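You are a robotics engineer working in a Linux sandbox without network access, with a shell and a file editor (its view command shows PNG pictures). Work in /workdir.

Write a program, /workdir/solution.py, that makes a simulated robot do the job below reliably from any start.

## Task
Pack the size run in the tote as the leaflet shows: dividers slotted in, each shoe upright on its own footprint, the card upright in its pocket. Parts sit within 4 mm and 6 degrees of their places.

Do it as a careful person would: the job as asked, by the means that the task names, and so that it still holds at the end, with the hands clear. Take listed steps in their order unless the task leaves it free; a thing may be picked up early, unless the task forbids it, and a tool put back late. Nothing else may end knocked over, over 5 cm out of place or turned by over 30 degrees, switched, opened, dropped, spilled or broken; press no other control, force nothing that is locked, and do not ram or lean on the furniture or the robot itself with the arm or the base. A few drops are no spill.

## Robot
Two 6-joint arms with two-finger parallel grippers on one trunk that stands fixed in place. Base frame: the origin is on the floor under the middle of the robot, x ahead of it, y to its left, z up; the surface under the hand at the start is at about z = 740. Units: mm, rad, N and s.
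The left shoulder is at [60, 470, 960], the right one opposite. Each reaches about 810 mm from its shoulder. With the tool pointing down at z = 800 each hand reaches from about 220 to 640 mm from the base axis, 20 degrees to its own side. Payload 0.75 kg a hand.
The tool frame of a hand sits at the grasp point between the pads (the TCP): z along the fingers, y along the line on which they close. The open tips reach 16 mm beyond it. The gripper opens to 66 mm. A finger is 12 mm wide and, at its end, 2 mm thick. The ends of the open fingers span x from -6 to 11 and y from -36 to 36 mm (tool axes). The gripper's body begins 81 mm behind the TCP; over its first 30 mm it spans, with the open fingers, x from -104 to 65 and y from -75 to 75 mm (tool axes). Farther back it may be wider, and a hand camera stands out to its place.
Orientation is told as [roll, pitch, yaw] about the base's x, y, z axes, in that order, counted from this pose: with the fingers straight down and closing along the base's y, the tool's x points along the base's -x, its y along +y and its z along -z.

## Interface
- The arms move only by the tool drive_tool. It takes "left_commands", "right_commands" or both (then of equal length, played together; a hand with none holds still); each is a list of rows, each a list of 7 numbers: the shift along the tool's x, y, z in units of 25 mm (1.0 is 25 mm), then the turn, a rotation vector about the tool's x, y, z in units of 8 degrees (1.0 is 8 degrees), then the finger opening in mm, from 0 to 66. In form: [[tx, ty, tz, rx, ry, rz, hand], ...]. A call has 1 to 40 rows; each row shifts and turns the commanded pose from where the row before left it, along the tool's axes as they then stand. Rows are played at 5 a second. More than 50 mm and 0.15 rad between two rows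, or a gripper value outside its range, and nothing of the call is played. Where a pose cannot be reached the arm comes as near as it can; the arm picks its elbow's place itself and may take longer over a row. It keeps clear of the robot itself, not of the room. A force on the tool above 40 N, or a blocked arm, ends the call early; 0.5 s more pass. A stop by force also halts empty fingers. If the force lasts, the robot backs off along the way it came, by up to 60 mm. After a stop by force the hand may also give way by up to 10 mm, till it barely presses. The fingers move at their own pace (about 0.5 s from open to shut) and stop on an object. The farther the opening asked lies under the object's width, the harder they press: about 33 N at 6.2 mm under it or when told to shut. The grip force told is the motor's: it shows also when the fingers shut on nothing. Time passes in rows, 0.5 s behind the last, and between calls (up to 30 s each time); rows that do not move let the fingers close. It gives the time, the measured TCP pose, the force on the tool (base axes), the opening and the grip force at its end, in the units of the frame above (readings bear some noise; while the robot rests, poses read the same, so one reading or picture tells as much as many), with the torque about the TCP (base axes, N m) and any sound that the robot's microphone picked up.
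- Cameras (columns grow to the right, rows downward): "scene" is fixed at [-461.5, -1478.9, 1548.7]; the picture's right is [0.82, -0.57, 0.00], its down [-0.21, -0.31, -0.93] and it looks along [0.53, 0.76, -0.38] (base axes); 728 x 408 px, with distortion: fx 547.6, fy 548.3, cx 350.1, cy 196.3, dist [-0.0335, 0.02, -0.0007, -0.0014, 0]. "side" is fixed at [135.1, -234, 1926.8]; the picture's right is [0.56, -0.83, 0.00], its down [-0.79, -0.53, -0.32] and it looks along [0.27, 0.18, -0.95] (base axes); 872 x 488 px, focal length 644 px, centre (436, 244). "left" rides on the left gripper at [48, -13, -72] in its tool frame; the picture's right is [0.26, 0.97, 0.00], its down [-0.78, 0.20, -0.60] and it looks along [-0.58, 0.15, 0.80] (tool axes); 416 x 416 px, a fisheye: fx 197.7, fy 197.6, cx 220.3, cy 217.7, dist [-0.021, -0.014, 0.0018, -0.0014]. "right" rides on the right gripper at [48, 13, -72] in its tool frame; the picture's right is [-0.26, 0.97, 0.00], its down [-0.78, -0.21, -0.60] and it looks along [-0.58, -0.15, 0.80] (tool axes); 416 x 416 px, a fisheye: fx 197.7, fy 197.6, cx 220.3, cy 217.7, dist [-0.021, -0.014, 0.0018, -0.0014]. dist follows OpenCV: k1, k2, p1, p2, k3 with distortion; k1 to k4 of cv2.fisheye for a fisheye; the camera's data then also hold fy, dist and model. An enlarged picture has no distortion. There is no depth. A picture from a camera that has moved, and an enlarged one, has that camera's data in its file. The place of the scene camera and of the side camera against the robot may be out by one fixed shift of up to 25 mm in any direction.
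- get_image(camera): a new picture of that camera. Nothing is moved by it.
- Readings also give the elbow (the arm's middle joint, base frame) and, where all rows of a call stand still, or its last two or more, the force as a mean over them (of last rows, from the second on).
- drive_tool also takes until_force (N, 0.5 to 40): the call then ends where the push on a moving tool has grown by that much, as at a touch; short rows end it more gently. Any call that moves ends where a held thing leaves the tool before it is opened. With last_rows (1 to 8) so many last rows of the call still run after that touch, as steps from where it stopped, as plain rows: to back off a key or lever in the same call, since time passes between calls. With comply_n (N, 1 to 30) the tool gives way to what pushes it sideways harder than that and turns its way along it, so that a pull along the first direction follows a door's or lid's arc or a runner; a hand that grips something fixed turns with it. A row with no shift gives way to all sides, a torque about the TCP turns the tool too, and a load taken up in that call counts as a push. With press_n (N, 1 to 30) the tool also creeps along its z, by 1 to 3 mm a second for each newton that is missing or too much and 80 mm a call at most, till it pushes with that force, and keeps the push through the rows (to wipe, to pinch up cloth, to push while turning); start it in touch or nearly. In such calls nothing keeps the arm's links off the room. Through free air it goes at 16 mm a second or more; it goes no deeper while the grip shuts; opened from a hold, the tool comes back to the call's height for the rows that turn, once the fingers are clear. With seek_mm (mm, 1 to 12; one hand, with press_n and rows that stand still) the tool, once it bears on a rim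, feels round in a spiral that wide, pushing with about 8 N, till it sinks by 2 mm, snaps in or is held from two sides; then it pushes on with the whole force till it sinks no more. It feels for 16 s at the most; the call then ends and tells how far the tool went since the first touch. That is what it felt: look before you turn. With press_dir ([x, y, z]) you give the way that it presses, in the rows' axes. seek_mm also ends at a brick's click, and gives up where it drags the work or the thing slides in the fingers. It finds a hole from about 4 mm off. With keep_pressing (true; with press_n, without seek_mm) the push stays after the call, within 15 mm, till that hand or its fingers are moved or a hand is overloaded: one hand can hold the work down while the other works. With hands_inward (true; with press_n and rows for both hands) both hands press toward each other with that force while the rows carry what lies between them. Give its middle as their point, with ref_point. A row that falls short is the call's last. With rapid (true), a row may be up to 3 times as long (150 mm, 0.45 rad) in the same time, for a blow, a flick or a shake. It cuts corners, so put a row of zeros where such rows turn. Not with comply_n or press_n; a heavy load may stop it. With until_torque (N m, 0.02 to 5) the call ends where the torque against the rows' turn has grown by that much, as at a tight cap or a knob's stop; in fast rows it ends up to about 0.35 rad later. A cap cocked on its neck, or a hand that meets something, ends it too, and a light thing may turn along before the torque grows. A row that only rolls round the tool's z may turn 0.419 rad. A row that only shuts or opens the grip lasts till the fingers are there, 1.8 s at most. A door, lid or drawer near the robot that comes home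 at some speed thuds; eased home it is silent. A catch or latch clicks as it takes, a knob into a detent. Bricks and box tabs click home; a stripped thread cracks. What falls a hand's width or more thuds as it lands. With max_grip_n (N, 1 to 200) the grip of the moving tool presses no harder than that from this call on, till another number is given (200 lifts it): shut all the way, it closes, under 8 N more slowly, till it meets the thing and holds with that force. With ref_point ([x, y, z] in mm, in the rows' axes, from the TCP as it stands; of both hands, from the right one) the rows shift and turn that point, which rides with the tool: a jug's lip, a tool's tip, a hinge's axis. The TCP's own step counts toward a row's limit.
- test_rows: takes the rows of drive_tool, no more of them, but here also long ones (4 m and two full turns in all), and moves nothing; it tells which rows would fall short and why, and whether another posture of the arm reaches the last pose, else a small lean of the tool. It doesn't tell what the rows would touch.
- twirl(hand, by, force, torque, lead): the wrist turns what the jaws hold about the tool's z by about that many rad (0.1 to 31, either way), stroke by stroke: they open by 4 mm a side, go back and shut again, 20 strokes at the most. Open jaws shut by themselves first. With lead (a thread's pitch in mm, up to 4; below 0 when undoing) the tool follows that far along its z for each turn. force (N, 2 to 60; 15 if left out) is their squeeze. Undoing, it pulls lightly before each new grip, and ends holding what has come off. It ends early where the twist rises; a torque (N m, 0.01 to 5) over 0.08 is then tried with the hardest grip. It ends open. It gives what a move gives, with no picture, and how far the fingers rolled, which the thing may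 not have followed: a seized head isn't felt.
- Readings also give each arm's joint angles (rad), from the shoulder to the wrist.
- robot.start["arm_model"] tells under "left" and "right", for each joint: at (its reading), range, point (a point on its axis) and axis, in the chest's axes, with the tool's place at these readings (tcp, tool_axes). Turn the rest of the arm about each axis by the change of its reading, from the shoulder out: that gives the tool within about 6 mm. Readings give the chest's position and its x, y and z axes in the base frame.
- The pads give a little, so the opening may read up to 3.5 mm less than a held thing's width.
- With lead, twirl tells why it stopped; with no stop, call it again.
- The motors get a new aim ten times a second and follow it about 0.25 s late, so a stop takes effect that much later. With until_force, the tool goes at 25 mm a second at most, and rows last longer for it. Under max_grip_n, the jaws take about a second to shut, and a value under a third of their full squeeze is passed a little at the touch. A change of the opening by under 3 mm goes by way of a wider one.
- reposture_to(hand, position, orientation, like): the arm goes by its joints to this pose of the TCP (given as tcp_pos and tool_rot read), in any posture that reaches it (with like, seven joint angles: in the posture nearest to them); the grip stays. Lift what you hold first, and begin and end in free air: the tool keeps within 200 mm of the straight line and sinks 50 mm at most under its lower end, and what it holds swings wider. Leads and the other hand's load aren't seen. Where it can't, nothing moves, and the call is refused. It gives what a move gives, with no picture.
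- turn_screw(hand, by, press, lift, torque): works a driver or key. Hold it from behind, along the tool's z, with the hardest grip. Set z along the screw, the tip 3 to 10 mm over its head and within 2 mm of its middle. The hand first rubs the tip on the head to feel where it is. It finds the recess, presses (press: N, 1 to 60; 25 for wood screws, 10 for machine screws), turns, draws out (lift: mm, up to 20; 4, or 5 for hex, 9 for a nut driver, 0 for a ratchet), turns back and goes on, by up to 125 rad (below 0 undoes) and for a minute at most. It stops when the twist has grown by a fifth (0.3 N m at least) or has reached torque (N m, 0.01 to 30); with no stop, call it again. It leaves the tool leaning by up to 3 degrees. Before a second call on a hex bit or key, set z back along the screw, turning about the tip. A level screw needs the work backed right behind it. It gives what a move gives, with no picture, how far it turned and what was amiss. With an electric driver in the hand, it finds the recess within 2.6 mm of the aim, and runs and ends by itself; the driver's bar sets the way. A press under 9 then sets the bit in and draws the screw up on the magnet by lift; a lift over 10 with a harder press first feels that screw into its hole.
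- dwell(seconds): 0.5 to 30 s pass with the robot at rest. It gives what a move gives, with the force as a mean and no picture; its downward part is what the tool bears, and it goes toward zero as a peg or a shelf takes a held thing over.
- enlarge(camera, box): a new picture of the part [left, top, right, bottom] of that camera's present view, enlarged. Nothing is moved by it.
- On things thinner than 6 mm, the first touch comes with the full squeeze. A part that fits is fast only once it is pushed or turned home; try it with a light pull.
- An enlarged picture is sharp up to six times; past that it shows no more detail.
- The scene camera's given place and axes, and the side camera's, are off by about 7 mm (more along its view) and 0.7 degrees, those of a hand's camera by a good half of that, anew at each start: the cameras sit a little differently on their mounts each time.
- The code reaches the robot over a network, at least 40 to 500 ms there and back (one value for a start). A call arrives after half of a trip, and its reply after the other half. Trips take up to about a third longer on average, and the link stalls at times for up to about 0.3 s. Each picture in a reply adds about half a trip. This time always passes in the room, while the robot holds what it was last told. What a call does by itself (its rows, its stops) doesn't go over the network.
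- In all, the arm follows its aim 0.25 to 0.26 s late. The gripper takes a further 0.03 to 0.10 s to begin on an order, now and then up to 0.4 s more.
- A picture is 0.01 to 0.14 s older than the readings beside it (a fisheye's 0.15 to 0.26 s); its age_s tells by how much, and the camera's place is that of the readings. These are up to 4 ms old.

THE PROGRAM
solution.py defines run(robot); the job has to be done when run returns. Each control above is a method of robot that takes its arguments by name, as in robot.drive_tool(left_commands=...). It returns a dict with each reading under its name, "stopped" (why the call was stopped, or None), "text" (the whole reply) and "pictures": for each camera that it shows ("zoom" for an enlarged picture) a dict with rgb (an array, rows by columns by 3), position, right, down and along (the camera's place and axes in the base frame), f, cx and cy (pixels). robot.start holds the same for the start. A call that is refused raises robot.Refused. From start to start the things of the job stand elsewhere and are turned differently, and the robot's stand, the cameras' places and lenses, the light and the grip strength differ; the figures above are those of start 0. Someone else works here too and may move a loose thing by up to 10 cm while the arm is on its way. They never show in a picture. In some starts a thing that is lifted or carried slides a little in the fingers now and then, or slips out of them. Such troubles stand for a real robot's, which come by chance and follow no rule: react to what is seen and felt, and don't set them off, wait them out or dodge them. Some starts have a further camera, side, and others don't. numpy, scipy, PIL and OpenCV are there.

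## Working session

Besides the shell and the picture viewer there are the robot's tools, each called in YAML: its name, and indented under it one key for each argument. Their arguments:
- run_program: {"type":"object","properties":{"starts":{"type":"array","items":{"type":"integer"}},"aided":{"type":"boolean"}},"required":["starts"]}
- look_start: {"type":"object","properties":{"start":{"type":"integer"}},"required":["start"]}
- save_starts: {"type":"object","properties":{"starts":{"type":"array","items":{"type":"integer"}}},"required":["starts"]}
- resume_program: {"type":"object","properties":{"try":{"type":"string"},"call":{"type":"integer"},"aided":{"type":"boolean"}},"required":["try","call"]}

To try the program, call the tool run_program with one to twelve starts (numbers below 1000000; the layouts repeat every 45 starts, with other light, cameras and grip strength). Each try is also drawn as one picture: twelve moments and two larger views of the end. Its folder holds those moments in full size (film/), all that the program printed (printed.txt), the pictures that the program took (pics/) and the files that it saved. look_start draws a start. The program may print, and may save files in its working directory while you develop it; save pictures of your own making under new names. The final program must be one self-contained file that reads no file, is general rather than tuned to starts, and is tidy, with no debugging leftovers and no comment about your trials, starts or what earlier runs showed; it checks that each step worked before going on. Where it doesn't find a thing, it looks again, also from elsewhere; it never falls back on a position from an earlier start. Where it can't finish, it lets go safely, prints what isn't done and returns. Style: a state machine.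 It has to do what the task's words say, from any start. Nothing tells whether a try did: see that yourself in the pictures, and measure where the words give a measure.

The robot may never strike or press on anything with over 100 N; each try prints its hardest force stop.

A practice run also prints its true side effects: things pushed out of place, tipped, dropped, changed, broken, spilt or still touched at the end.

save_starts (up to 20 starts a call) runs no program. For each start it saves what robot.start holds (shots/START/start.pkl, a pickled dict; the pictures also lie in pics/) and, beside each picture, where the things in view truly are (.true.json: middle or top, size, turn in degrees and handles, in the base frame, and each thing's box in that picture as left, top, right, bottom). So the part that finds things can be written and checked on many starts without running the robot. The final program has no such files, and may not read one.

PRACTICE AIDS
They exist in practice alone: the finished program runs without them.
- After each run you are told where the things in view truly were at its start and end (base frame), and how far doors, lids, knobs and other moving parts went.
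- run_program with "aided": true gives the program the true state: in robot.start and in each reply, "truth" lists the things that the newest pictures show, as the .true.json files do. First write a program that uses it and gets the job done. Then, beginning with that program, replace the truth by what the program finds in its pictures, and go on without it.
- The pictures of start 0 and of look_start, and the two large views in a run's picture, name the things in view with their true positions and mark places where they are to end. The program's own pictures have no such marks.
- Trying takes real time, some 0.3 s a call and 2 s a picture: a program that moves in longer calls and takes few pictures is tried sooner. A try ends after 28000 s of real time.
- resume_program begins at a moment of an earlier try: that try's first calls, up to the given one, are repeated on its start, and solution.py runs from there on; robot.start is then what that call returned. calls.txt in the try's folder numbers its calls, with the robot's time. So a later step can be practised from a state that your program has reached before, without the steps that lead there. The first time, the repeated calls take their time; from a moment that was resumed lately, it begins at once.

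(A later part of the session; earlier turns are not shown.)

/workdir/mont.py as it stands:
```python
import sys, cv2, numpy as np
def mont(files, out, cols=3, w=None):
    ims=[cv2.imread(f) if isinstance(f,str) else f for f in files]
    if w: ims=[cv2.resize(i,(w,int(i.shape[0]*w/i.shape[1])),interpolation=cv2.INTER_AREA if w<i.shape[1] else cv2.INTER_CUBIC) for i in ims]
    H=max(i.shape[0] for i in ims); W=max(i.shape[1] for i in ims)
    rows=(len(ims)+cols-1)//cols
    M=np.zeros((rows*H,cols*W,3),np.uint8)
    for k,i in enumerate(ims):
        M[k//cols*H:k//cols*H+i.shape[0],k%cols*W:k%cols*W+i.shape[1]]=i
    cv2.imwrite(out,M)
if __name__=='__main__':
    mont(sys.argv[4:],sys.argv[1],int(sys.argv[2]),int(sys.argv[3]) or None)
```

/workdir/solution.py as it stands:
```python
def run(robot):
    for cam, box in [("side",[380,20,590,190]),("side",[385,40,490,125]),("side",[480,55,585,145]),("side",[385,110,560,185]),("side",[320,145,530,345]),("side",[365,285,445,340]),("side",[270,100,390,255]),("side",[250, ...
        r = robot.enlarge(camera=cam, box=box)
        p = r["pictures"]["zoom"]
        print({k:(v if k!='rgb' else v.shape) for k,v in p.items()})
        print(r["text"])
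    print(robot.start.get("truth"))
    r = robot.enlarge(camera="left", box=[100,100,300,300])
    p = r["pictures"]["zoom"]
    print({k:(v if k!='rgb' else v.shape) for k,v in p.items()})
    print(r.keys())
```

run_program:
  starts: [1]
  aided: true

```text
start 1: the program ran to its end; ended at 1 s after 11 calls; force stops 0; side effects: none; picture: runs/002_start1/film.png
truly, at the start (base frame, mm): brown divider middle [544.0, 220.0, 776.0], turned -2.0 degrees; brown divider middle [545.0, 256.0, 776.0], turned -2.0 degrees; brown divider middle [546.0, 292.0, 776.0], turned -2.0 degrees; white divider middle [548.0, 328.0, 776.0], turned -2.0 degrees; pink shoe middle [329.0, -325.0, 771.0], turned -81.0 degrees; pink shoe middle [571.0, -221.0, 771.0], turned -86.0 degrees; yellow shoe middle [320.0, 483.0, 773.0], turned 55.0 degrees; yellow shoe middle [566.0, -492.0, 773.0], turned -37.0 degrees; green shoe middle [330.0, -219.0, 775.0], turned -85.0 degrees; green shoe middle [549.0, -317.0, 775.0], turned 90.0 degrees; red shoe middle [371.0, -500.0, 778.0], turned 93.0 degrees; red shoe middle [543.0, 457.0, 777.0], turned -4.0 degrees; size run card middle [298.0, 292.0, 776.0], turned -82.0 degrees; shoe strap middle [363.0, -501.0, 796.0], turned to -0.0 degrees (shut 0.0, open 110.0); shoe strap middle [570.0, -486.0, 790.0], turned to -0.0 degrees (shut 0.0, open 110.0); shoe strap middle [544.0, 465.0, 796.0], turned to -0.0 degrees (shut 0.0, open 110.0)
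truly, at the end (base frame, mm): brown divider middle [544.0, 220.0, 776.0], turned -2.0 degrees; brown divider middle [545.0, 256.0, 776.0], turned -2.0 degrees; brown divider middle [546.0, 292.0, 776.0], turned -2.0 degrees; white divider middle [548.0, 328.0, 776.0], turned -2.0 degrees; pink shoe middle [329.0, -325.0, 771.0], turned -81.0 degrees; pink shoe middle [571.0, -221.0, 771.0], turned -86.0 degrees; yellow shoe middle [320.0, 483.0, 773.0], turned 55.0 degrees; yellow shoe middle [566.0, -492.0, 773.0], turned -37.0 degrees; green shoe middle [330.0, -219.0, 775.0], turned -85.0 degrees; green shoe middle [549.0, -317.0, 775.0], turned 90.0 degrees; red shoe middle [371.0, -500.0, 778.0], turned 93.0 degrees; red shoe middle [543.0, 457.0, 777.0], turned -4.0 degrees; size run card middle [298.0, 292.0, 776.0], turned -82.0 degrees; shoe strap middle [363.0, -501.0, 796.0], turned to -0.0 degrees (shut 0.0, open 110.0); shoe strap middle [570.0, -486.0, 790.0], turned to -0.0 degrees (shut 0.0, open 110.0); shoe strap middle [544.0, 465.0, 796.0], turned to -0.0 degrees (shut 0.0, open 110.0)
truly, parts that move: shoe strap turns from 0 (shut) to 110 (open) degrees: -0 at the start, -0 to -0 on the way, -0 at the end; shoe strap turns from 0 (shut) to 110 (open) degrees: -0 at the start, -0 to -0 on the way, -0 at the end; shoe strap turns from 0 (shut) to 110 (open) degrees: -0 at the start, -0 to -0 on the way, -0 at the end
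292.0, 776.0], 'size': [341.0, 3.0, 60.0], 'yaw': -2.0, 'tilt': 0, 'foot_top_z': [746.0, 806.0]}, {'name': 'white divider', 'centre': [548.0, 328.0, 776.0], 'size': [319.0, 3.0, 60.0], 'yaw': -2.0, 'tilt': 0, 'foot_top_z': [746.0, 806.0]}, {'name': 'pink shoe', 'centre': [329.0, -325.0, 771.0], 'size': [54.0, 135.0, 62.0], 'yaw': -81.0, 'tilt': 0, 'foot_top_z': [740.0, 802.0]}, {'name': 'pink shoe', 'centre': [571.0, -221.0, 771.0], 'size': [54.0, 135.0, 62.0], 'yaw': -86.0, 'tilt': 0, 'foot_top_z': [740.0, 802.0]}, {'name': 'yellow shoe', 'centre': [320.0, 483.0, 773.0], 'size': [58.0, 144.0, 67.0], 'yaw': 55.0, 'tilt': 0, 'foot_top_z': [740.0, 807.0]}, {'name': 'yellow shoe', 'centre': [566.0, -492.0, 773.0], 'size': [58.0, 144.0, 67.0], 'yaw': -37.0, 'tilt': 0, 'foot_top_z': [740.0, 807.0]}, {'name': 'green shoe', 'centre': [330.0, -219.0, 775.0], 'size': [61.0, 153.0, 71.0], 'yaw': -85.0, 'tilt': 0, 'foot_top_z': [740.0, 811.0]}, {'name': 'green shoe', 'centre': [549.0, -317.0, 775.0], 'size': [61.0, 153.0, 71.0], 'yaw': 90.0, 'tilt': 0, 'foot_top_z': [740.0, 811.0]}, {'name': 'red shoe', 'centre': [371.0, -500.0, 778.0], 'size': [65.0, 163.0, 75.0], 'yaw': 93.0, 'tilt': 0, 'foot_top_z': [740.0, 815.0]}, {'name': 'red shoe', 'centre': [543.0, 457.0, 777.0], 'size': [65.0, 163.0, 75.0], 'yaw': -4.0, 'tilt': 0, 'foot_top_z': [740.0, 815.0]}, {'name': 'size run card', 'centre': [298.0, 292.0, 776.0], 'size': [74.0, 2.0, 60.0], 'yaw': -82.0, 'tilt': 2, 'foot_top_z': [746.0, 806.0]}, {'name': 'shoe strap', 'centre': [363.0, -501.0, 796.0], 'handles': [[368.0, -529.0, 779.0]], 'moves': 'turns', 'axis': [-1.0, -0.06, 0.0], 'pivot': [365.0, -472.0, 776.0], 'now': -0.0, 'shut_open': [0.0, 110.0]}, {'name': 'shoe strap', 'centre': [570.0, -486.0, 790.0], 'handles': [[589.0, -504.0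, 775.0]], 'moves': 'turns', 'axis': [-0.6, -0.8, 0.0], 'pivot': [548.0, -474.0, 772.0], 'now': -0.0, 'shut_open': [0.0, 110.0]}, {'name': 'shoe strap', 'centre': [544.0, 465.0, 796.0], 'handles': [[572.0, 460.0, 779.0]], 'moves': 'turns', 'axis': [-0.08, -1.0, 0.0], 'pivot': [516.0, 463.0, 776.0], 'now': -0.0, 'shut_open': [0.0, 110.0]}]
{'position': array([ 362.6,  347.4, 1155.6]), 'right': array([-0.2541,  0.9671,  0.0111]), 'down': array([0.7858, 0.1998, 0.5854]), 'along': array([ 0.5639,  0.1574, -0.8106]), 'f': 306.2, 'cx': 261.3, 'cy': 255.0, 'age_s': 0.201, 'rgb': (416, 416, 3)}
dict_keys(['stopped', 'text', '1.55 times; it has an f, cx and cy of its own', 'truth', 'pictures'])
```

```bash
cd /workdir; ls runs/*/ runs/*/pics; cut -c1-400 runs/002_start1/printed.txt | head -8; cat runs/002_start1/calls.txt
```

```text
runs/002_start1/:
calls.txt
film
film.png
pics
printed.txt
solution.py

runs/002_start1/pics:
000_left.json
000_left.png
000_right.json
000_right.png
000_scene.json
000_scene.png
000_side.json
000_side.png
001_zoom.json
001_zoom.png
002_zoom.json
002_zoom.png
003_zoom.json
003_zoom.png
004_zoom.json
004_zoom.png
005_zoom.json
005_zoom.png
006_zoom.json
006_zoom.png
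007_zoom.json
007_zoom.png
008_zoom.json
008_zoom.png
009_zoom.json
009_zoom.png
010_zoom.json
010_zoom.png
011_zoom.json
011_zoom.png
{'position': array([ -28.3, -170.6, 2244. ]), 'right': array([ 0.2777, -0.9607,  0.    ]), 'down': array([-0.9066, -0.2621, -0.3307]), 'along': array([ 0.3177,  0.0918, -0.9437]), 'f': 1924.4, 'cx': 295.3, 'cy': 643.0, 'age_s': 0.033, 'rgb': (488, 872, 3)}
2.87 times; it has an f, cx and cy of its own
{'position': array([ -28.3, -170.6, 2244. ]), 'right': array([ 0.2777, -0.9607,  0.    ]), 'down': array([-0.9066, -0.2621, -0.3307]), 'along': array([ 0.3177,  0.0918, -0.9437]), 'f': 3848.8, 'cx': 427.4, 'cy': 1171.2, 'age_s': 0.019, 'rgb': (488, 872, 3)}
5.74 times; it has an f, cx and cy of its own
{'position': array([ -28.3, -170.6, 2244. ]), 'right': array([ 0.2777, -0.9607,  0.    ]), 'down': array([-0.9066, -0.2621, -0.3307]), 'along': array([ 0.3177,  0.0918, -0.9437]), 'f': 3635.0, 'cx': -87.2, 'cy': 1024.8, 'age_s': 0.029, 'rgb': (488, 872, 3)}
5.42 times; it has an f, cx and cy of its own
{'position': array([ -28.3, -170.6, 2244. ]), 'right': array([ 0.2777, -0.9607,  0.    ]), 'down': array([-0.9066, -0.2621, -0.3307]), 'along': array([ 0.3177,  0.0918, -0.9437]), 'f': 3340.4, 'cx': 254.1, 'cy': 724.8, 'age_s': 0.029, 'rgb': (488, 872, 3)}
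4.98 times; it has an f, cx and cy of its own
1 0.1 s enlarge
2 0.2 s enlarge
3 0.3 s enlarge
4 0.4 s enlarge
5 0.5 s enlarge
6 0.6 s enlarge
7 0.7 s enlarge
8 0.8 s enlarge
9 0.9 s enlarge
10 1.0 s enlarge
11 1.1 s enlarge
```

```bash
cd /workdir; P=runs/002_start1/pics; python3 mont.py tmp/a.png 2 0 $P/00{1,2,3,4}_zoom.png; python3 mont.py tmp/b.png 2 0 $P/00{5,6,7,8,9}_zoom.png $P/010_zoom.png
```

```text
(no output)
```

View /workdir/tmp/a.png

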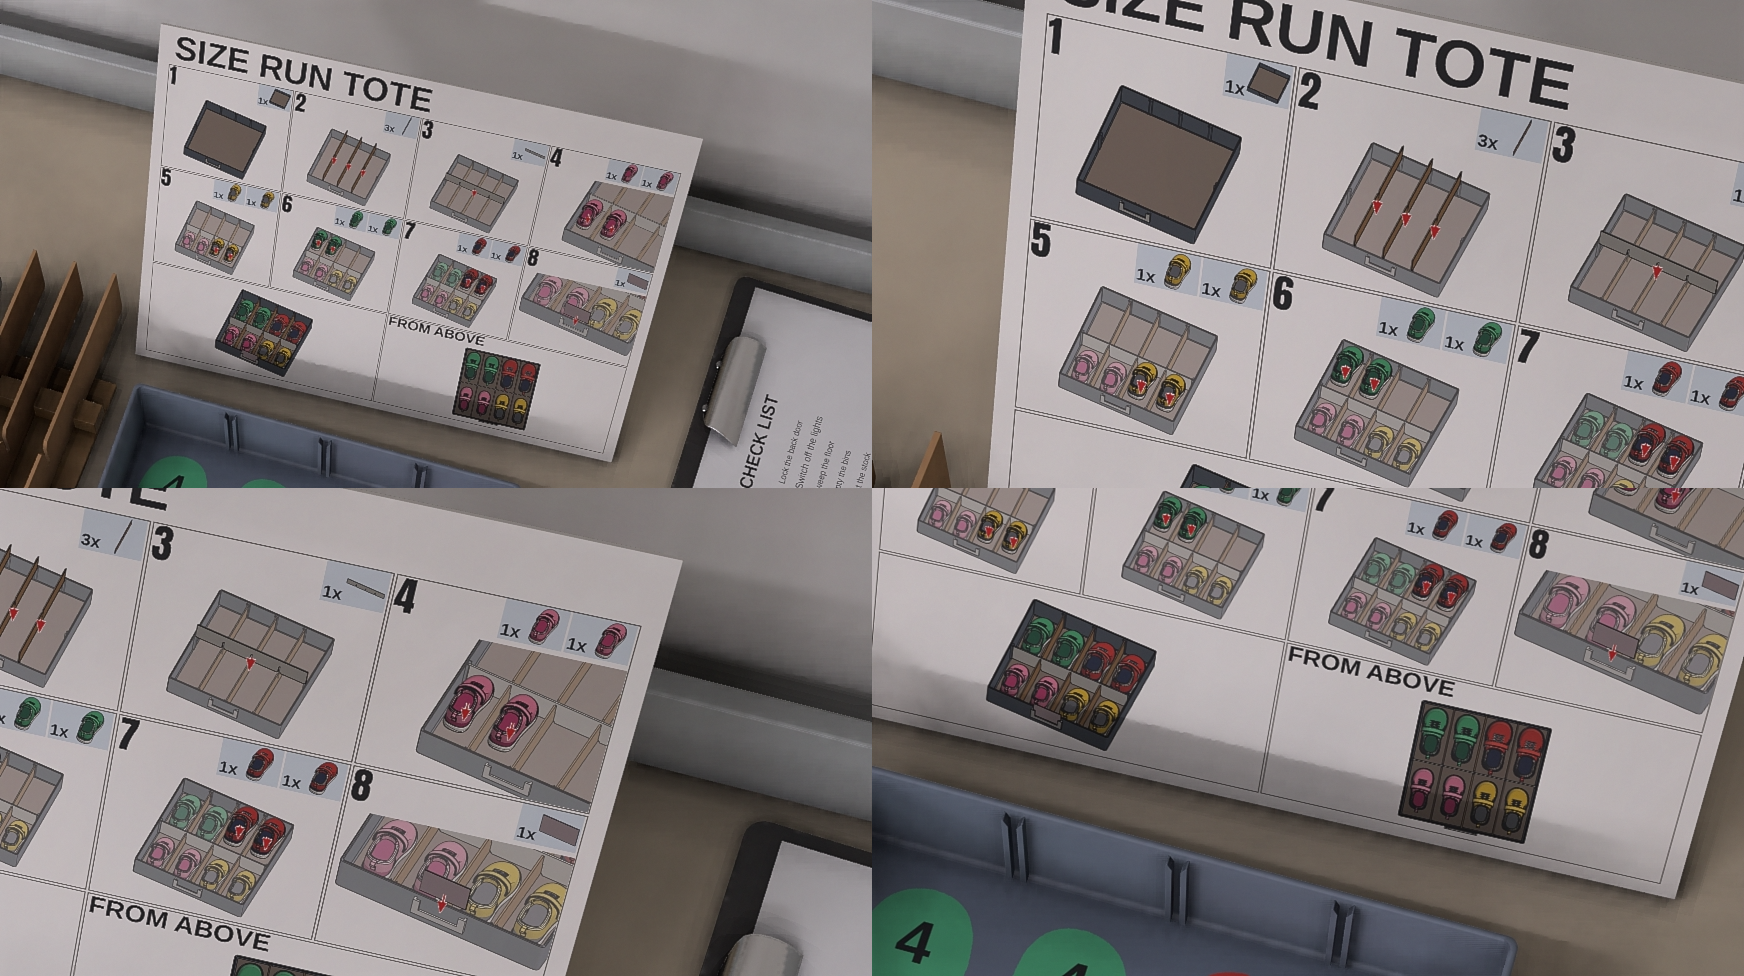

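View /workdir/tmp/b.png

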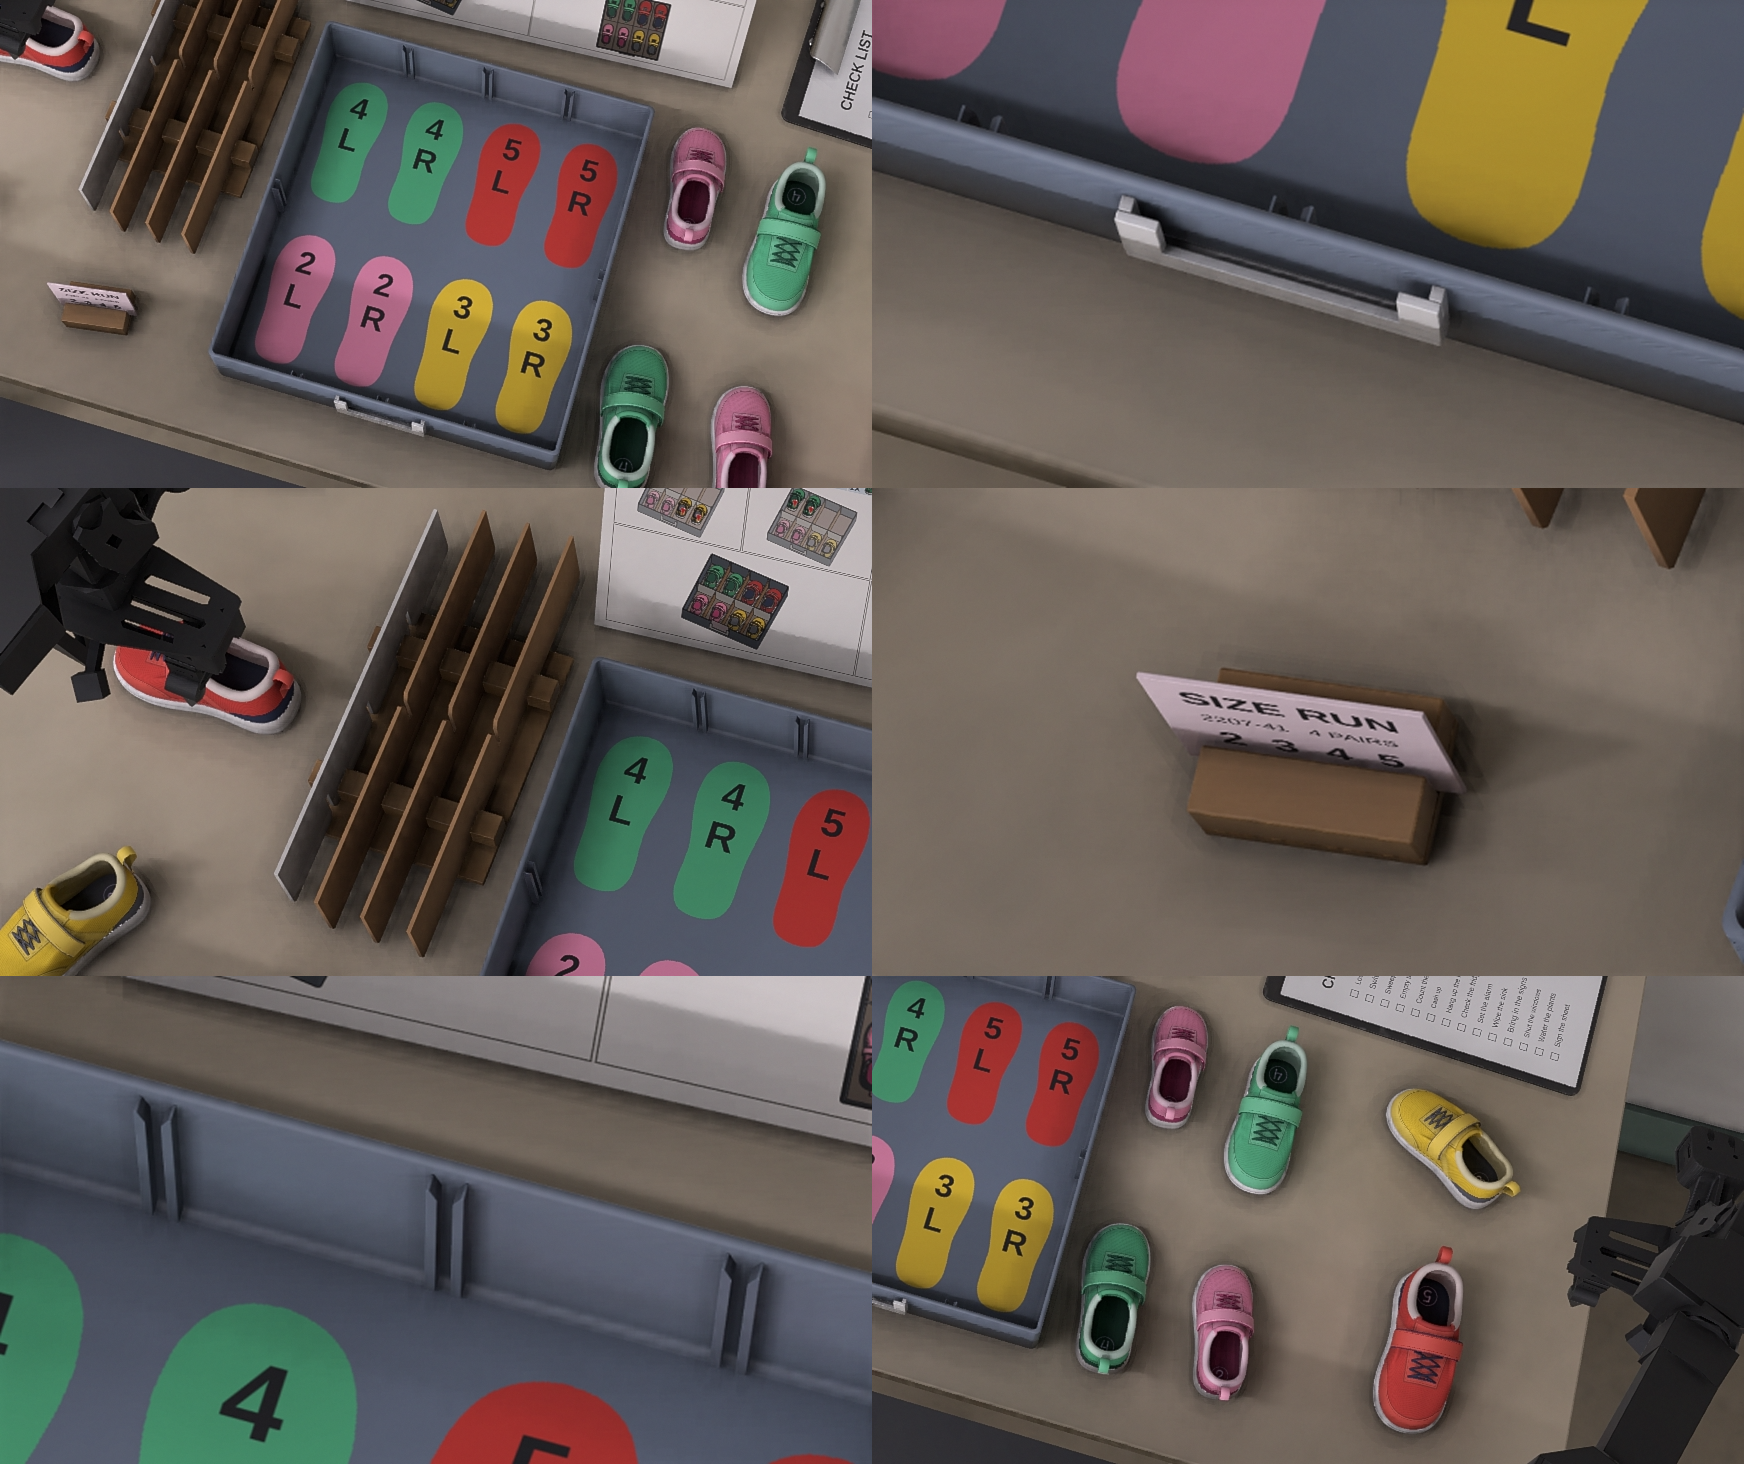

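look_start:
  start: 11

```text
t: 0.0
left_tcp_pos: [363.4, 204.0, 986.6]
left_tool_rot: [0.009, 0.012, -0.004]
left_ft_force: [-0.6, -0.5, 0.4]
left_torque: [0.04, -0.02, 0.0]
left_finger_gap: 65.8
left_grip_force: 0.1
left_joint angles: [0.719, 0.18, 0.0, 1.585, 0.002, 1.391, 0.716]
left_elbow: [142.7, 395.8, 1246.5]
right_tcp_pos: [348.1, -49.0, 960.6]
right_tool_rot: [-0.016, 0.011, 0.005]
right_ft_force: [-0.2, -0.7, -0.2]
right_torque: [0.02, -0.06, 0.02]
right_finger_gap: 65.9
right_grip_force: 0.1
right_joint angles: [0.97, 0.581, 0.0, 1.049, 0.0, 1.531, 0.963]
right_elbow: [179.3, -294.3, 1176.3]
chest position: [0.0, -0.0, 960.0]
chest axes: [[1.0, 0.0, 0.0], [0.0, 1.0, 0.0], [0.0, 0.0, 1.0]]
pictures: runs/003_start11/pics/000_scene.png, runs/003_start11/pics/000_right.png, runs/003_start11/pics/000_left.png, runs/003_start11/pics/000_side.png
```

View /workdir/runs/002_start1/film.png

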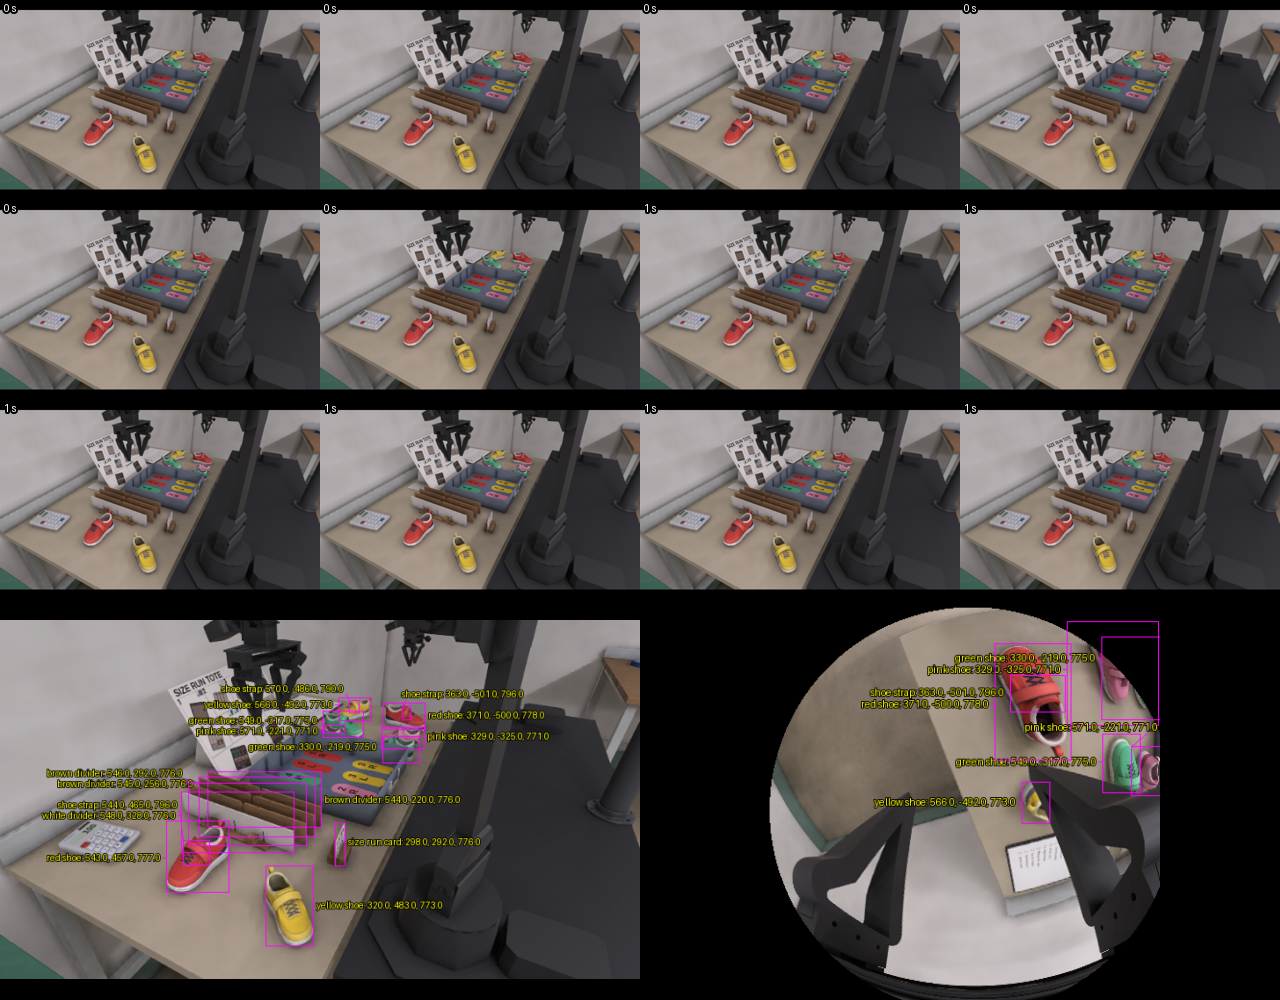

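View /workdir/runs/003_start11/pics/000_side.png

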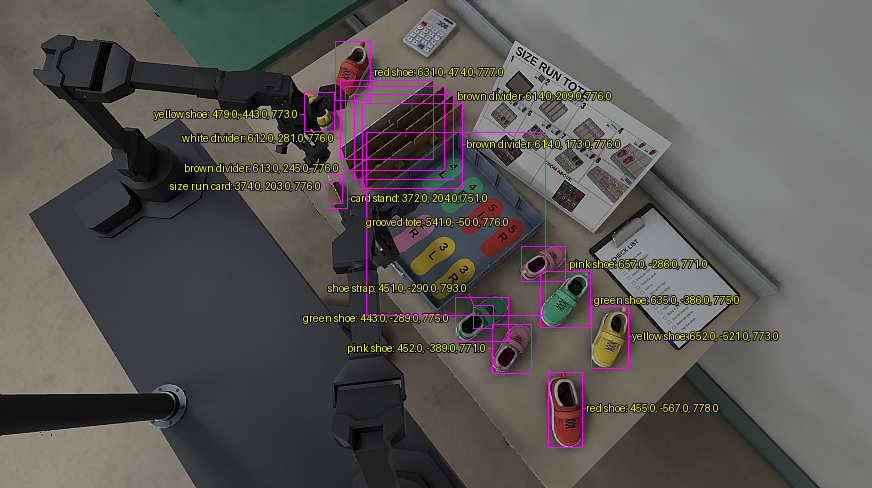

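```bash
cd /workdir; python3 mont.py tmp/a.png 4 440 shots/{2,3,4,5,6,7,8,9,10,11,12,13,14,15,16,17}/pics/000_scene.png
python3 - <<'E'
import json,glob,pickle
import numpy as np
np.set_printoptions(precision=2,suppress=True)
for s in range(20):
    d=pickle.load(open(f'shots/{s}/start.pkl','rb'))
    P=d['pictures']
    print(s,'scene',P['scene']['position'],P['scene']['f'],P['scene']['rgb'].shape,P['scene'].get('model'),'side',P['side']['position'],'L',P['left']['f'],P['left']['cx'],P['left']['cy'],P['left']['rgb'].shape,P['left'].get('model'), d['left_tcp_pos'],d['right_tcp_pos'])
for s in range(20):
    T=json.load(open(f'shots/{s}/pics/000_side.true.json'))['things']
    print(s,' '.join('%s(%d,%d,%d)'%(t['name'][0],t['centre'][0],t['centre'][1],t['yaw']) for t in T if t['name'].endswith('shoe')))
E
```

```text
0 scene [ -461.5 -1478.9  1548.7] 547.6 (408, 728, 3) radial side [ 135.1 -234.  1926.8] L 197.7 220.3 217.7 (416, 416, 3) fisheye [379.9, 340.7, 1091.3] [341.5, -86.8, 1027.1]
1 scene [  80.   875.8 1315.5] 431.0 (408, 728, 3) radial side [ -28.3 -170.6 2244. ] L 197.7 220.3 217.7 (416, 416, 3) fisheye [410.8, 360.8, 1082.1] [393.1, -608.3, 953.2]
2 scene [ -533.9 -1507.3  1529.2] 547.6 (408, 728, 3) radial side [ 515.5 -287.1 1981. ] L 197.7 220.3 217.7 (416, 416, 3) fisheye [339.0, 244.1, 1092.2] [330.5, -121.8, 1046.5]
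3 scene [ -36.3 1178.  1417.7] 547.6 (408, 728, 3) radial side [  63.2  -83.8 2230.3] L 197.7 220.3 217.7 (416, 416, 3) fisheye [318.7, 271.1, 1091.6] [351.4, -13.6, 960.6]
4 scene [  79.3  -50.3 1946.1] 547.6 (408, 728, 3) radial side [ 687.9 -149.1 1945.3] L 197.7 220.3 217.7 (416, 416, 3) fisheye [348.8, 229.0, 1058.7] [287.7, -14.7, 1042.6]
5 scene [  70.6 -952.6 1329.1] 445.9 (408, 728, 3) radial side [  64.7 -262.3 1905.1] L 197.7 220.3 217.7 (416, 416, 3) fisheye [448.6, 349.5, 1015.1] [351.2, -22.4, 960.1]
6 scene [ -690.  -1311.7  1643.2] 547.6 (408, 728, 3) radial side [  74.  -211.6 1926. ] L 197.7 220.3 217.7 (416, 416, 3) fisheye [356.0, 320.0, 994.2] [282.1, -57.6, 1052.5]
7 scene [ -14.9 -868.3 1261.6] 482.4 (408, 728, 3) radial side [ 257.8 -197.9 1889.6] L 197.7 220.3 217.7 (416, 416, 3) fisheye [363.2, 206.6, 1048.4] [346.1, -66.7, 1021.1]
8 scene [  187.6 -1033.2  1266.2] 492.9 (408, 728, 3) radial side [ 170.6 -259.5 1928.3] L 197.7 220.3 217.7 (416, 416, 3) fisheye [356.3, 218.6, 1034.8] [286.9, -31.8, 1035.5]
9 scene [  16.6  771.9 1152.3] 544.6 (408, 728, 3) radial side [ 496.2 -143.9 1947.3] L 197.7 220.3 217.7 (416, 416, 3) fisheye [343.0, 239.7, 1080.1] [279.0, -70.7, 1075.6]
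10 scene [ -726.3 -1948.7  1778.4] 547.6 (408, 728, 3) radial side [ 604.2 -156.5 1958.7] L 197.7 220.3 217.7 (416, 416, 3) fisheye [379.6, 173.3, 988.4] [332.7, -115.8, 1030.7]
11 scene [  -65.5 -1245.7  1313.9] 547.6 (408, 728, 3) radial side [ 260.9 -340.3 1891.1] L 197.7 220.3 217.7 (416, 416, 3) fisheye [363.4, 204.0, 986.6] [348.1, -49.0, 960.6]
12 scene [ -716.7 -1287.3  1463.1] 547.6 (408, 728, 3) radial side [ 149.2 -289.1 1890. ] L 197.7 220.3 217.7 (416, 416, 3) fisheye [427.0, 361.2, 1029.5] [385.3, -627.0, 977.8]
13 scene [  120.3 -1084.1  1237.7] 460.0 (408, 728, 3) radial side [ 181.  -172.  1938.4] L 197.7 220.3 217.7 (416, 416, 3) fisheye [371.2, 191.0, 1004.2] [410.7, -216.5, 1004.7]
14 scene [  99.1  829.4 1294.9] 521.2 (408, 728, 3) radial side [ 461.8  -84.5 1956.5] L 197.7 220.3 217.7 (416, 416, 3) fisheye [260.3, 126.3, 1084.1] [326.8, -133.4, 1044.7]
15 scene [  244.8 -1373.8  1418.9] 547.6 (408, 728, 3) radial side [ 254.6 -278.5 2290.1] L 197.7 220.3 217.7 (416, 416, 3) fisheye [361.9, 207.8, 1045.8] [342.7, -80.4, 994.5]
16 scene [ -150.4 -1252.5  1534.4] 547.6 (408, 728, 3) radial side [ 118.6  -78.7 2061. ] L 197.7 220.3 217.7 (416, 416, 3) fisheye [313.6, 728.8, 1015.6] [379.7, -172.0, 998.6]
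17 scene [  52.6  801.3 1258.2] 526.6 (408, 728, 3) radial side [ 529.3 -257.7 1967.5] L 197.7 220.3 217.7 (416, 416, 3) fisheye [353.9, 222.2, 1050.2] [281.3, -63.5, 1048.2]
18 scene [   96.1 -1093.3  1285.4] 505.4 (408, 728, 3) radial side [ 571.7 -282.5 1951.2] L 197.7 220.3 217.7 (416, 416, 3) fisheye [265.5, 116.0, 1071.7] [272.4, -94.6, 1070.6]
19 scene [ 227.7 1185.8 1415.5] 547.6 (408, 728, 3) radial side [  61.4 -293.8 1887.2] L 197.7 220.3 217.7 (416, 416, 3) fisheye [376.7, 251.3, 1061.5] [347.3, -55.7, 961.2]
0 p(430,-501,-35) p(640,-279,-97) y(399,451,15) y(608,-471,-95) g(419,-276,-86) g(517,-376,84) r(600,-579,-98) r(581,424,162)
1 p(329,-325,-81) p(571,-221,-86) y(320,483,55) y(566,-492,-37) g(330,-219,-85) g(549,-317,90) r(371,-500,93) r(543,457,-4)
2 p(306,-430,-82) p(548,-319,-87) y(362,332,-47) y(525,-627,-158) g(333,-322,-87) g(547,-415,88) r(363,-576,-19) r(609,437,-155)
3 p(369,-285,-100) p(582,-173,-85) y(507,519,4) y(607,-426,-66) g(371,-186,-92) g(561,-270,95) r(426,-485,-133) r(658,532,66)
4 p(384,-373,-96) p(516,-272,-87) y(353,434,-173) y(574,-540,161) g(334,-276,-92) g(562,-375,89) r(373,-462,95) r(506,454,-38)
5 p(305,-421,-147) p(544,-290,95) y(329,426,-86) y(561,-535,49) g(338,-285,-91) g(481,-408,83) r(354,-576,-81) r(593,459,-15)
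6 p(335,-384,-89) p(532,-292,-70) y(287,414,-13) y(410,-589,115) g(341,-289,-83) g(548,-407,75) r(346,-465,92) r(537,465,14)
7 p(361,-428,-83) p(577,-314,-92) y(444,378,-110) y(576,-522,-95) g(376,-336,-83) g(585,-427,-89) r(393,-549,97) r(653,365,79)
8 p(372,-410,-98) p(571,-299,85) y(365,405,-62) y(585,-560,43) g(384,-280,-89) g(561,-404,95) r(413,-574,-133) r(553,414,38)
9 p(329,-449,-57) p(509,-637,-67) y(371,353,174) y(532,-509,-87) g(383,-328,-87) g(577,-374,-5) r(347,-615,29) r(587,373,-96)
10 p(352,-494,-104) p(530,-393,85) y(367,364,129) y(535,-639,-163) g(325,-369,-93) g(522,-483,83) r(385,-642,-148) r(554,306,129)
11 p(452,-389,-76) p(657,-286,-99) y(479,443,-1) y(652,-521,118) g(443,-289,-93) g(635,-386,99) r(455,-567,147) r(631,474,114)
12 p(412,-329,-77) p(609,-233,-86) y(363,433,161) y(559,-486,120) g(415,-231,-88) g(593,-318,88) r(391,-500,34) r(536,488,-63)
13 p(326,-478,-106) p(492,-367,94) y(403,323,-31) y(505,-585,85) g(283,-373,-99) g(501,-472,81) r(358,-685,-98) r(573,349,16)
14 p(259,-436,-90) p(491,-335,-105) y(303,314,72) y(459,-602,113) g(296,-326,-95) g(497,-472,95) r(274,-576,-109) r(536,386,42)
15 p(386,-432,-81) p(570,-365,-93) y(338,310,-163) y(603,-569,-117) g(398,-338,-84) g(601,-449,84) r(399,-583,-1) r(598,378,-149)
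16 p(371,-504,-71) p(627,-383,-82) y(402,374,65) y(603,-675,-93) g(425,-362,-89) g(542,-536,95) r(392,-653,109) r(617,312,130)
17 p(404,-429,-97) p(602,-365,-85) y(375,347,-99) y(626,-596,-22) g(401,-332,-93) g(610,-460,90) r(413,-575,-60) r(578,389,114)
18 p(365,-488,-95) p(566,-372,102) y(304,356,-128) y(558,-632,32) g(319,-373,-92) g(564,-487,90) r(354,-647,-178) r(490,331,24)
19 p(396,-460,-102) p(585,-328,-103) y(390,381,35) y(630,-581,-11) g(379,-328,-96) g(567,-428,94) r(439,-597,-100) r(586,367,5)
```

View /workdir/tmp/a.png

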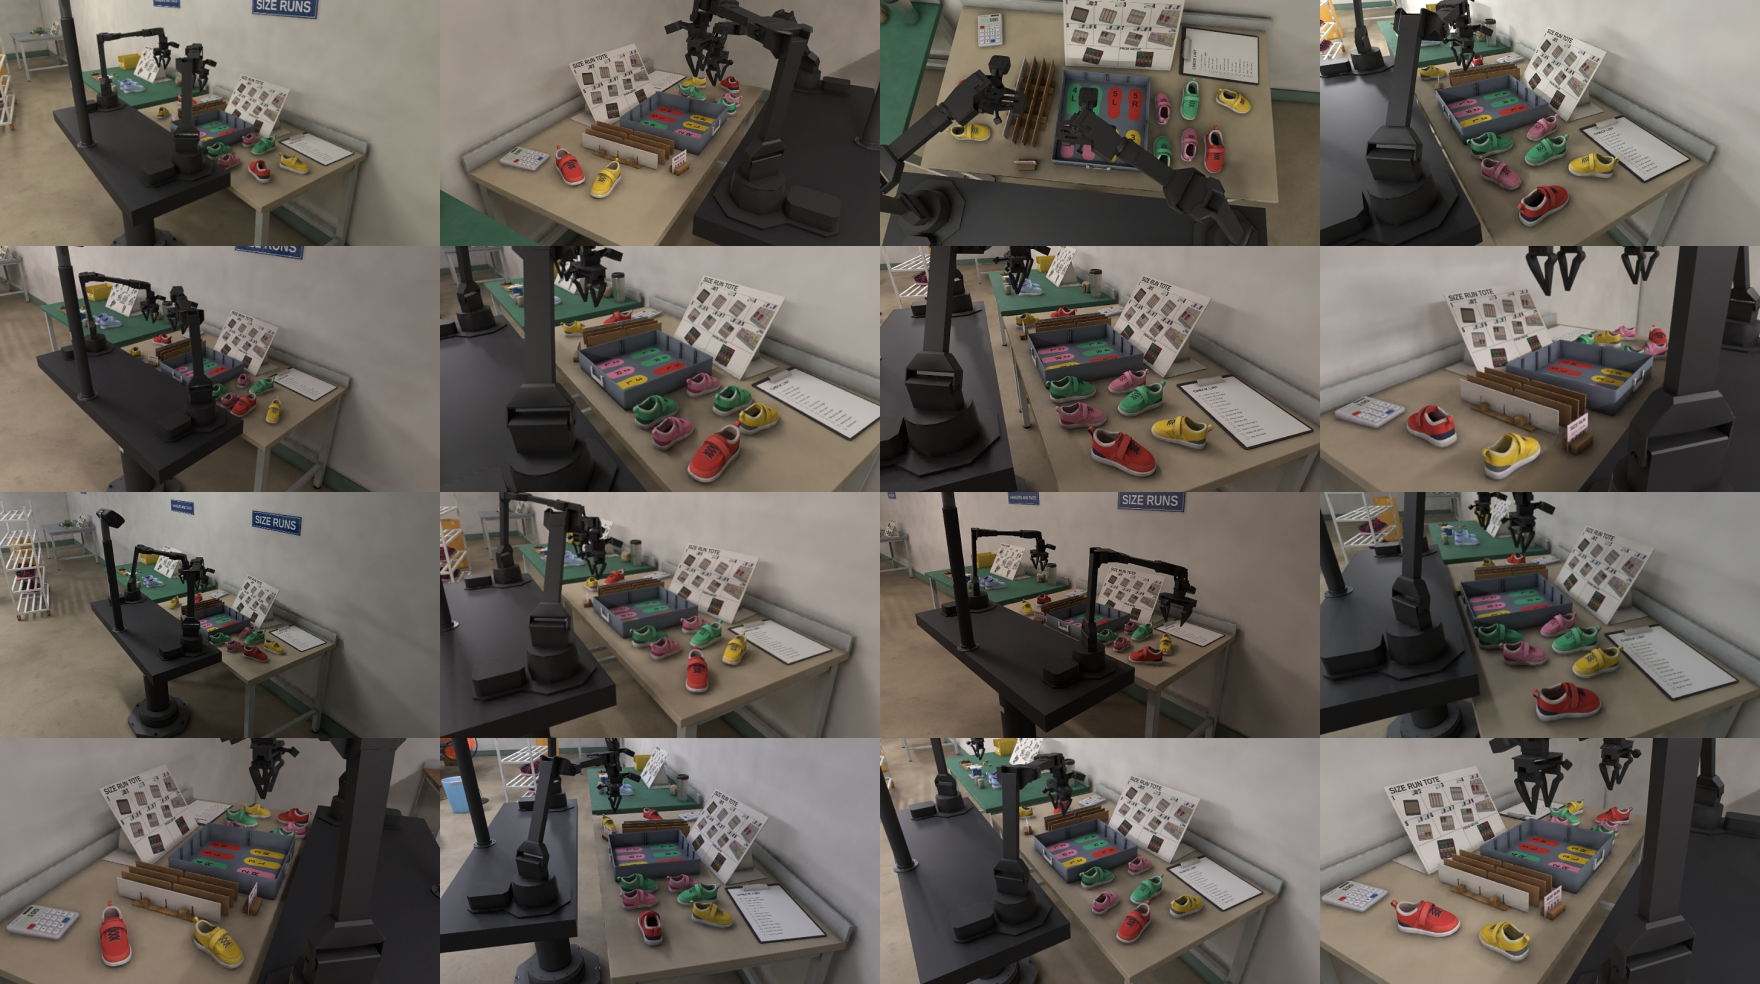

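```bash
cd /workdir; mkdir -p dev; cat > dev/base0.py <<'E'
import numpy as np, cv2, pickle, time, os
from scipy.spatial.transform import Rotation as Rot
np.set_printoptions(precision=2, suppress=True, linewidth=200)
R0 = np.diag([-1.,1.,-1.])
def rpy2R(rpy): return Rot.from_euler('xyz', rpy).as_matrix() @ R0
def R2rpy(R): return Rot.from_matrix(R @ R0.T).as_euler('xyz')
def pose(r, h): return np.array(r[h+'_tcp_pos'],float), rpy2R(r[h+'_tool_rot'])
def rows_to(p0,R_0,p1,R_1,grip,step=30.,astep=0.12,settle=0):
    rv = Rot.from_matrix(R_0.T@R_1).as_rotvec()
    n = int(max(1,np.ceil(np.linalg.norm(p1-p0)/step),np.ceil(np.linalg.norm(rv)/astep)))
    rows=[]; R=R_0
    for i in range(n):
        rows.append([*(R.T@(p1-p0)/n/25), *(np.degrees(rv/n)/8), grip])
        R=R@Rot.from_rotvec(rv/n).as_matrix()
    return [[float(x) for x in r] for r in rows]+[[0,0,0,0,0,0,grip]]*settle
def show(r,h,tag=''):
    print(tag,'t',r['t'],np.array(r[h+'_tcp_pos']),np.degrees(r[h+'_tool_rot']),'F',r[h+'_ft_force'],'gap',r[h+'_finger_gap'],r[h+'_grip_force'],'q',r[h+'_joint angles'],r['stopped'])
E
cat dev/base0.py > solution.py; cat >> solution.py <<'E'
def run(robot):
    print(os.getcwd(), os.listdir('.'), os.cpu_count())
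    r=robot.start; h='right'
    show(r,h)
    for i in range(3):
        t=time.time(); r=robot.drive_tool(right_commands=[[0,0,0,0,0,0,66]]); show(r,h,'zero %.2f'%(time.time()-t))
    print(r['text'], r['pictures'].keys())
    for i in range(6):
        r=robot.drive_tool(right_commands=[[0,0.04,0,0,0,0,66]]); show(r,h,'y+1')
    for i in range(6):
        r=robot.drive_tool(right_commands=[[0,-0.04,0,0,0,0,66]]); show(r,h,'y-1')
    for i in range(6):
        r=robot.drive_tool(right_commands=[[0,0,0.08,0,0,0,66]]); show(r,h,'down 2')
    for i in range(8):
        r=robot.drive_tool(right_commands=[[0,0,-0.08,0,0,0,66]]); show(r,h,'up 2')
    for d in ([-1,0,0],[1,0,0],[0,0,1],[0,0,-1],[0,-1,0],[0,1,0]):
        t=time.time(); r=robot.drive_tool(right_commands=[[*d,0,0,0,66]]*4); show(r,h,str(d)+' %.2f'%(time.time()-t))
        r=robot.dwell(seconds=1); show(r,h,'dwell')
    print(robot.test_rows(right_commands=[[-2,0,0,0,0,0,66]]*6))
    r=robot.drive_tool(right_commands=[[-2,0,0,0,0,0,66]]*5); show(r,h,'far'); print(r['text'])
    r=robot.drive_tool(right_commands=[[2,0,0,0,0,0,66]]*5); show(r,h,'back')
    t=time.time();r=robot.reposture_to(hand=h,position=[400,-200,950],orientation=[0,0,0.5]); show(r,h,'rep %.2f'%(time.time()-t)); print(r['text'])
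    t=time.time();r=robot.get_image(camera=h); print(time.time()-t, r['text'], r.keys())
    t=time.time();r=robot.enlarge(camera=h,box=[0,0,416,416]); print(time.time()-t, r['text'], {k:v for k,v in r['pictures']['zoom'].items() if k!='rgb'})
    t=time.time();r=robot.enlarge(camera=h,box=[0,100,100,200]); print(time.time()-t, r['text'], {k:v for k,v in r['pictures']['zoom'].items() if k!='rgb'})
    t=time.time();r=robot.enlarge(camera=h,box=[170,10,270,110]); print(time.time()-t, r['text'], {k:v for k,v in r['pictures']['zoom'].items() if k!='rgb'})
    t=time.time();r=robot.enlarge(camera=h,box=[170,170,270,270]); print(time.time()-t, r['text'], {k:v for k,v in r['pictures']['zoom'].items() if k!='rgb'})
    t=time.time();r=robot.enlarge(camera=h,box=[120,170,320,270]); print(time.time()-t, r['text'], {k:v for k,v in r['pictures']['zoom'].items() if k!='rgb'})
E
```

```text
(no output)
```

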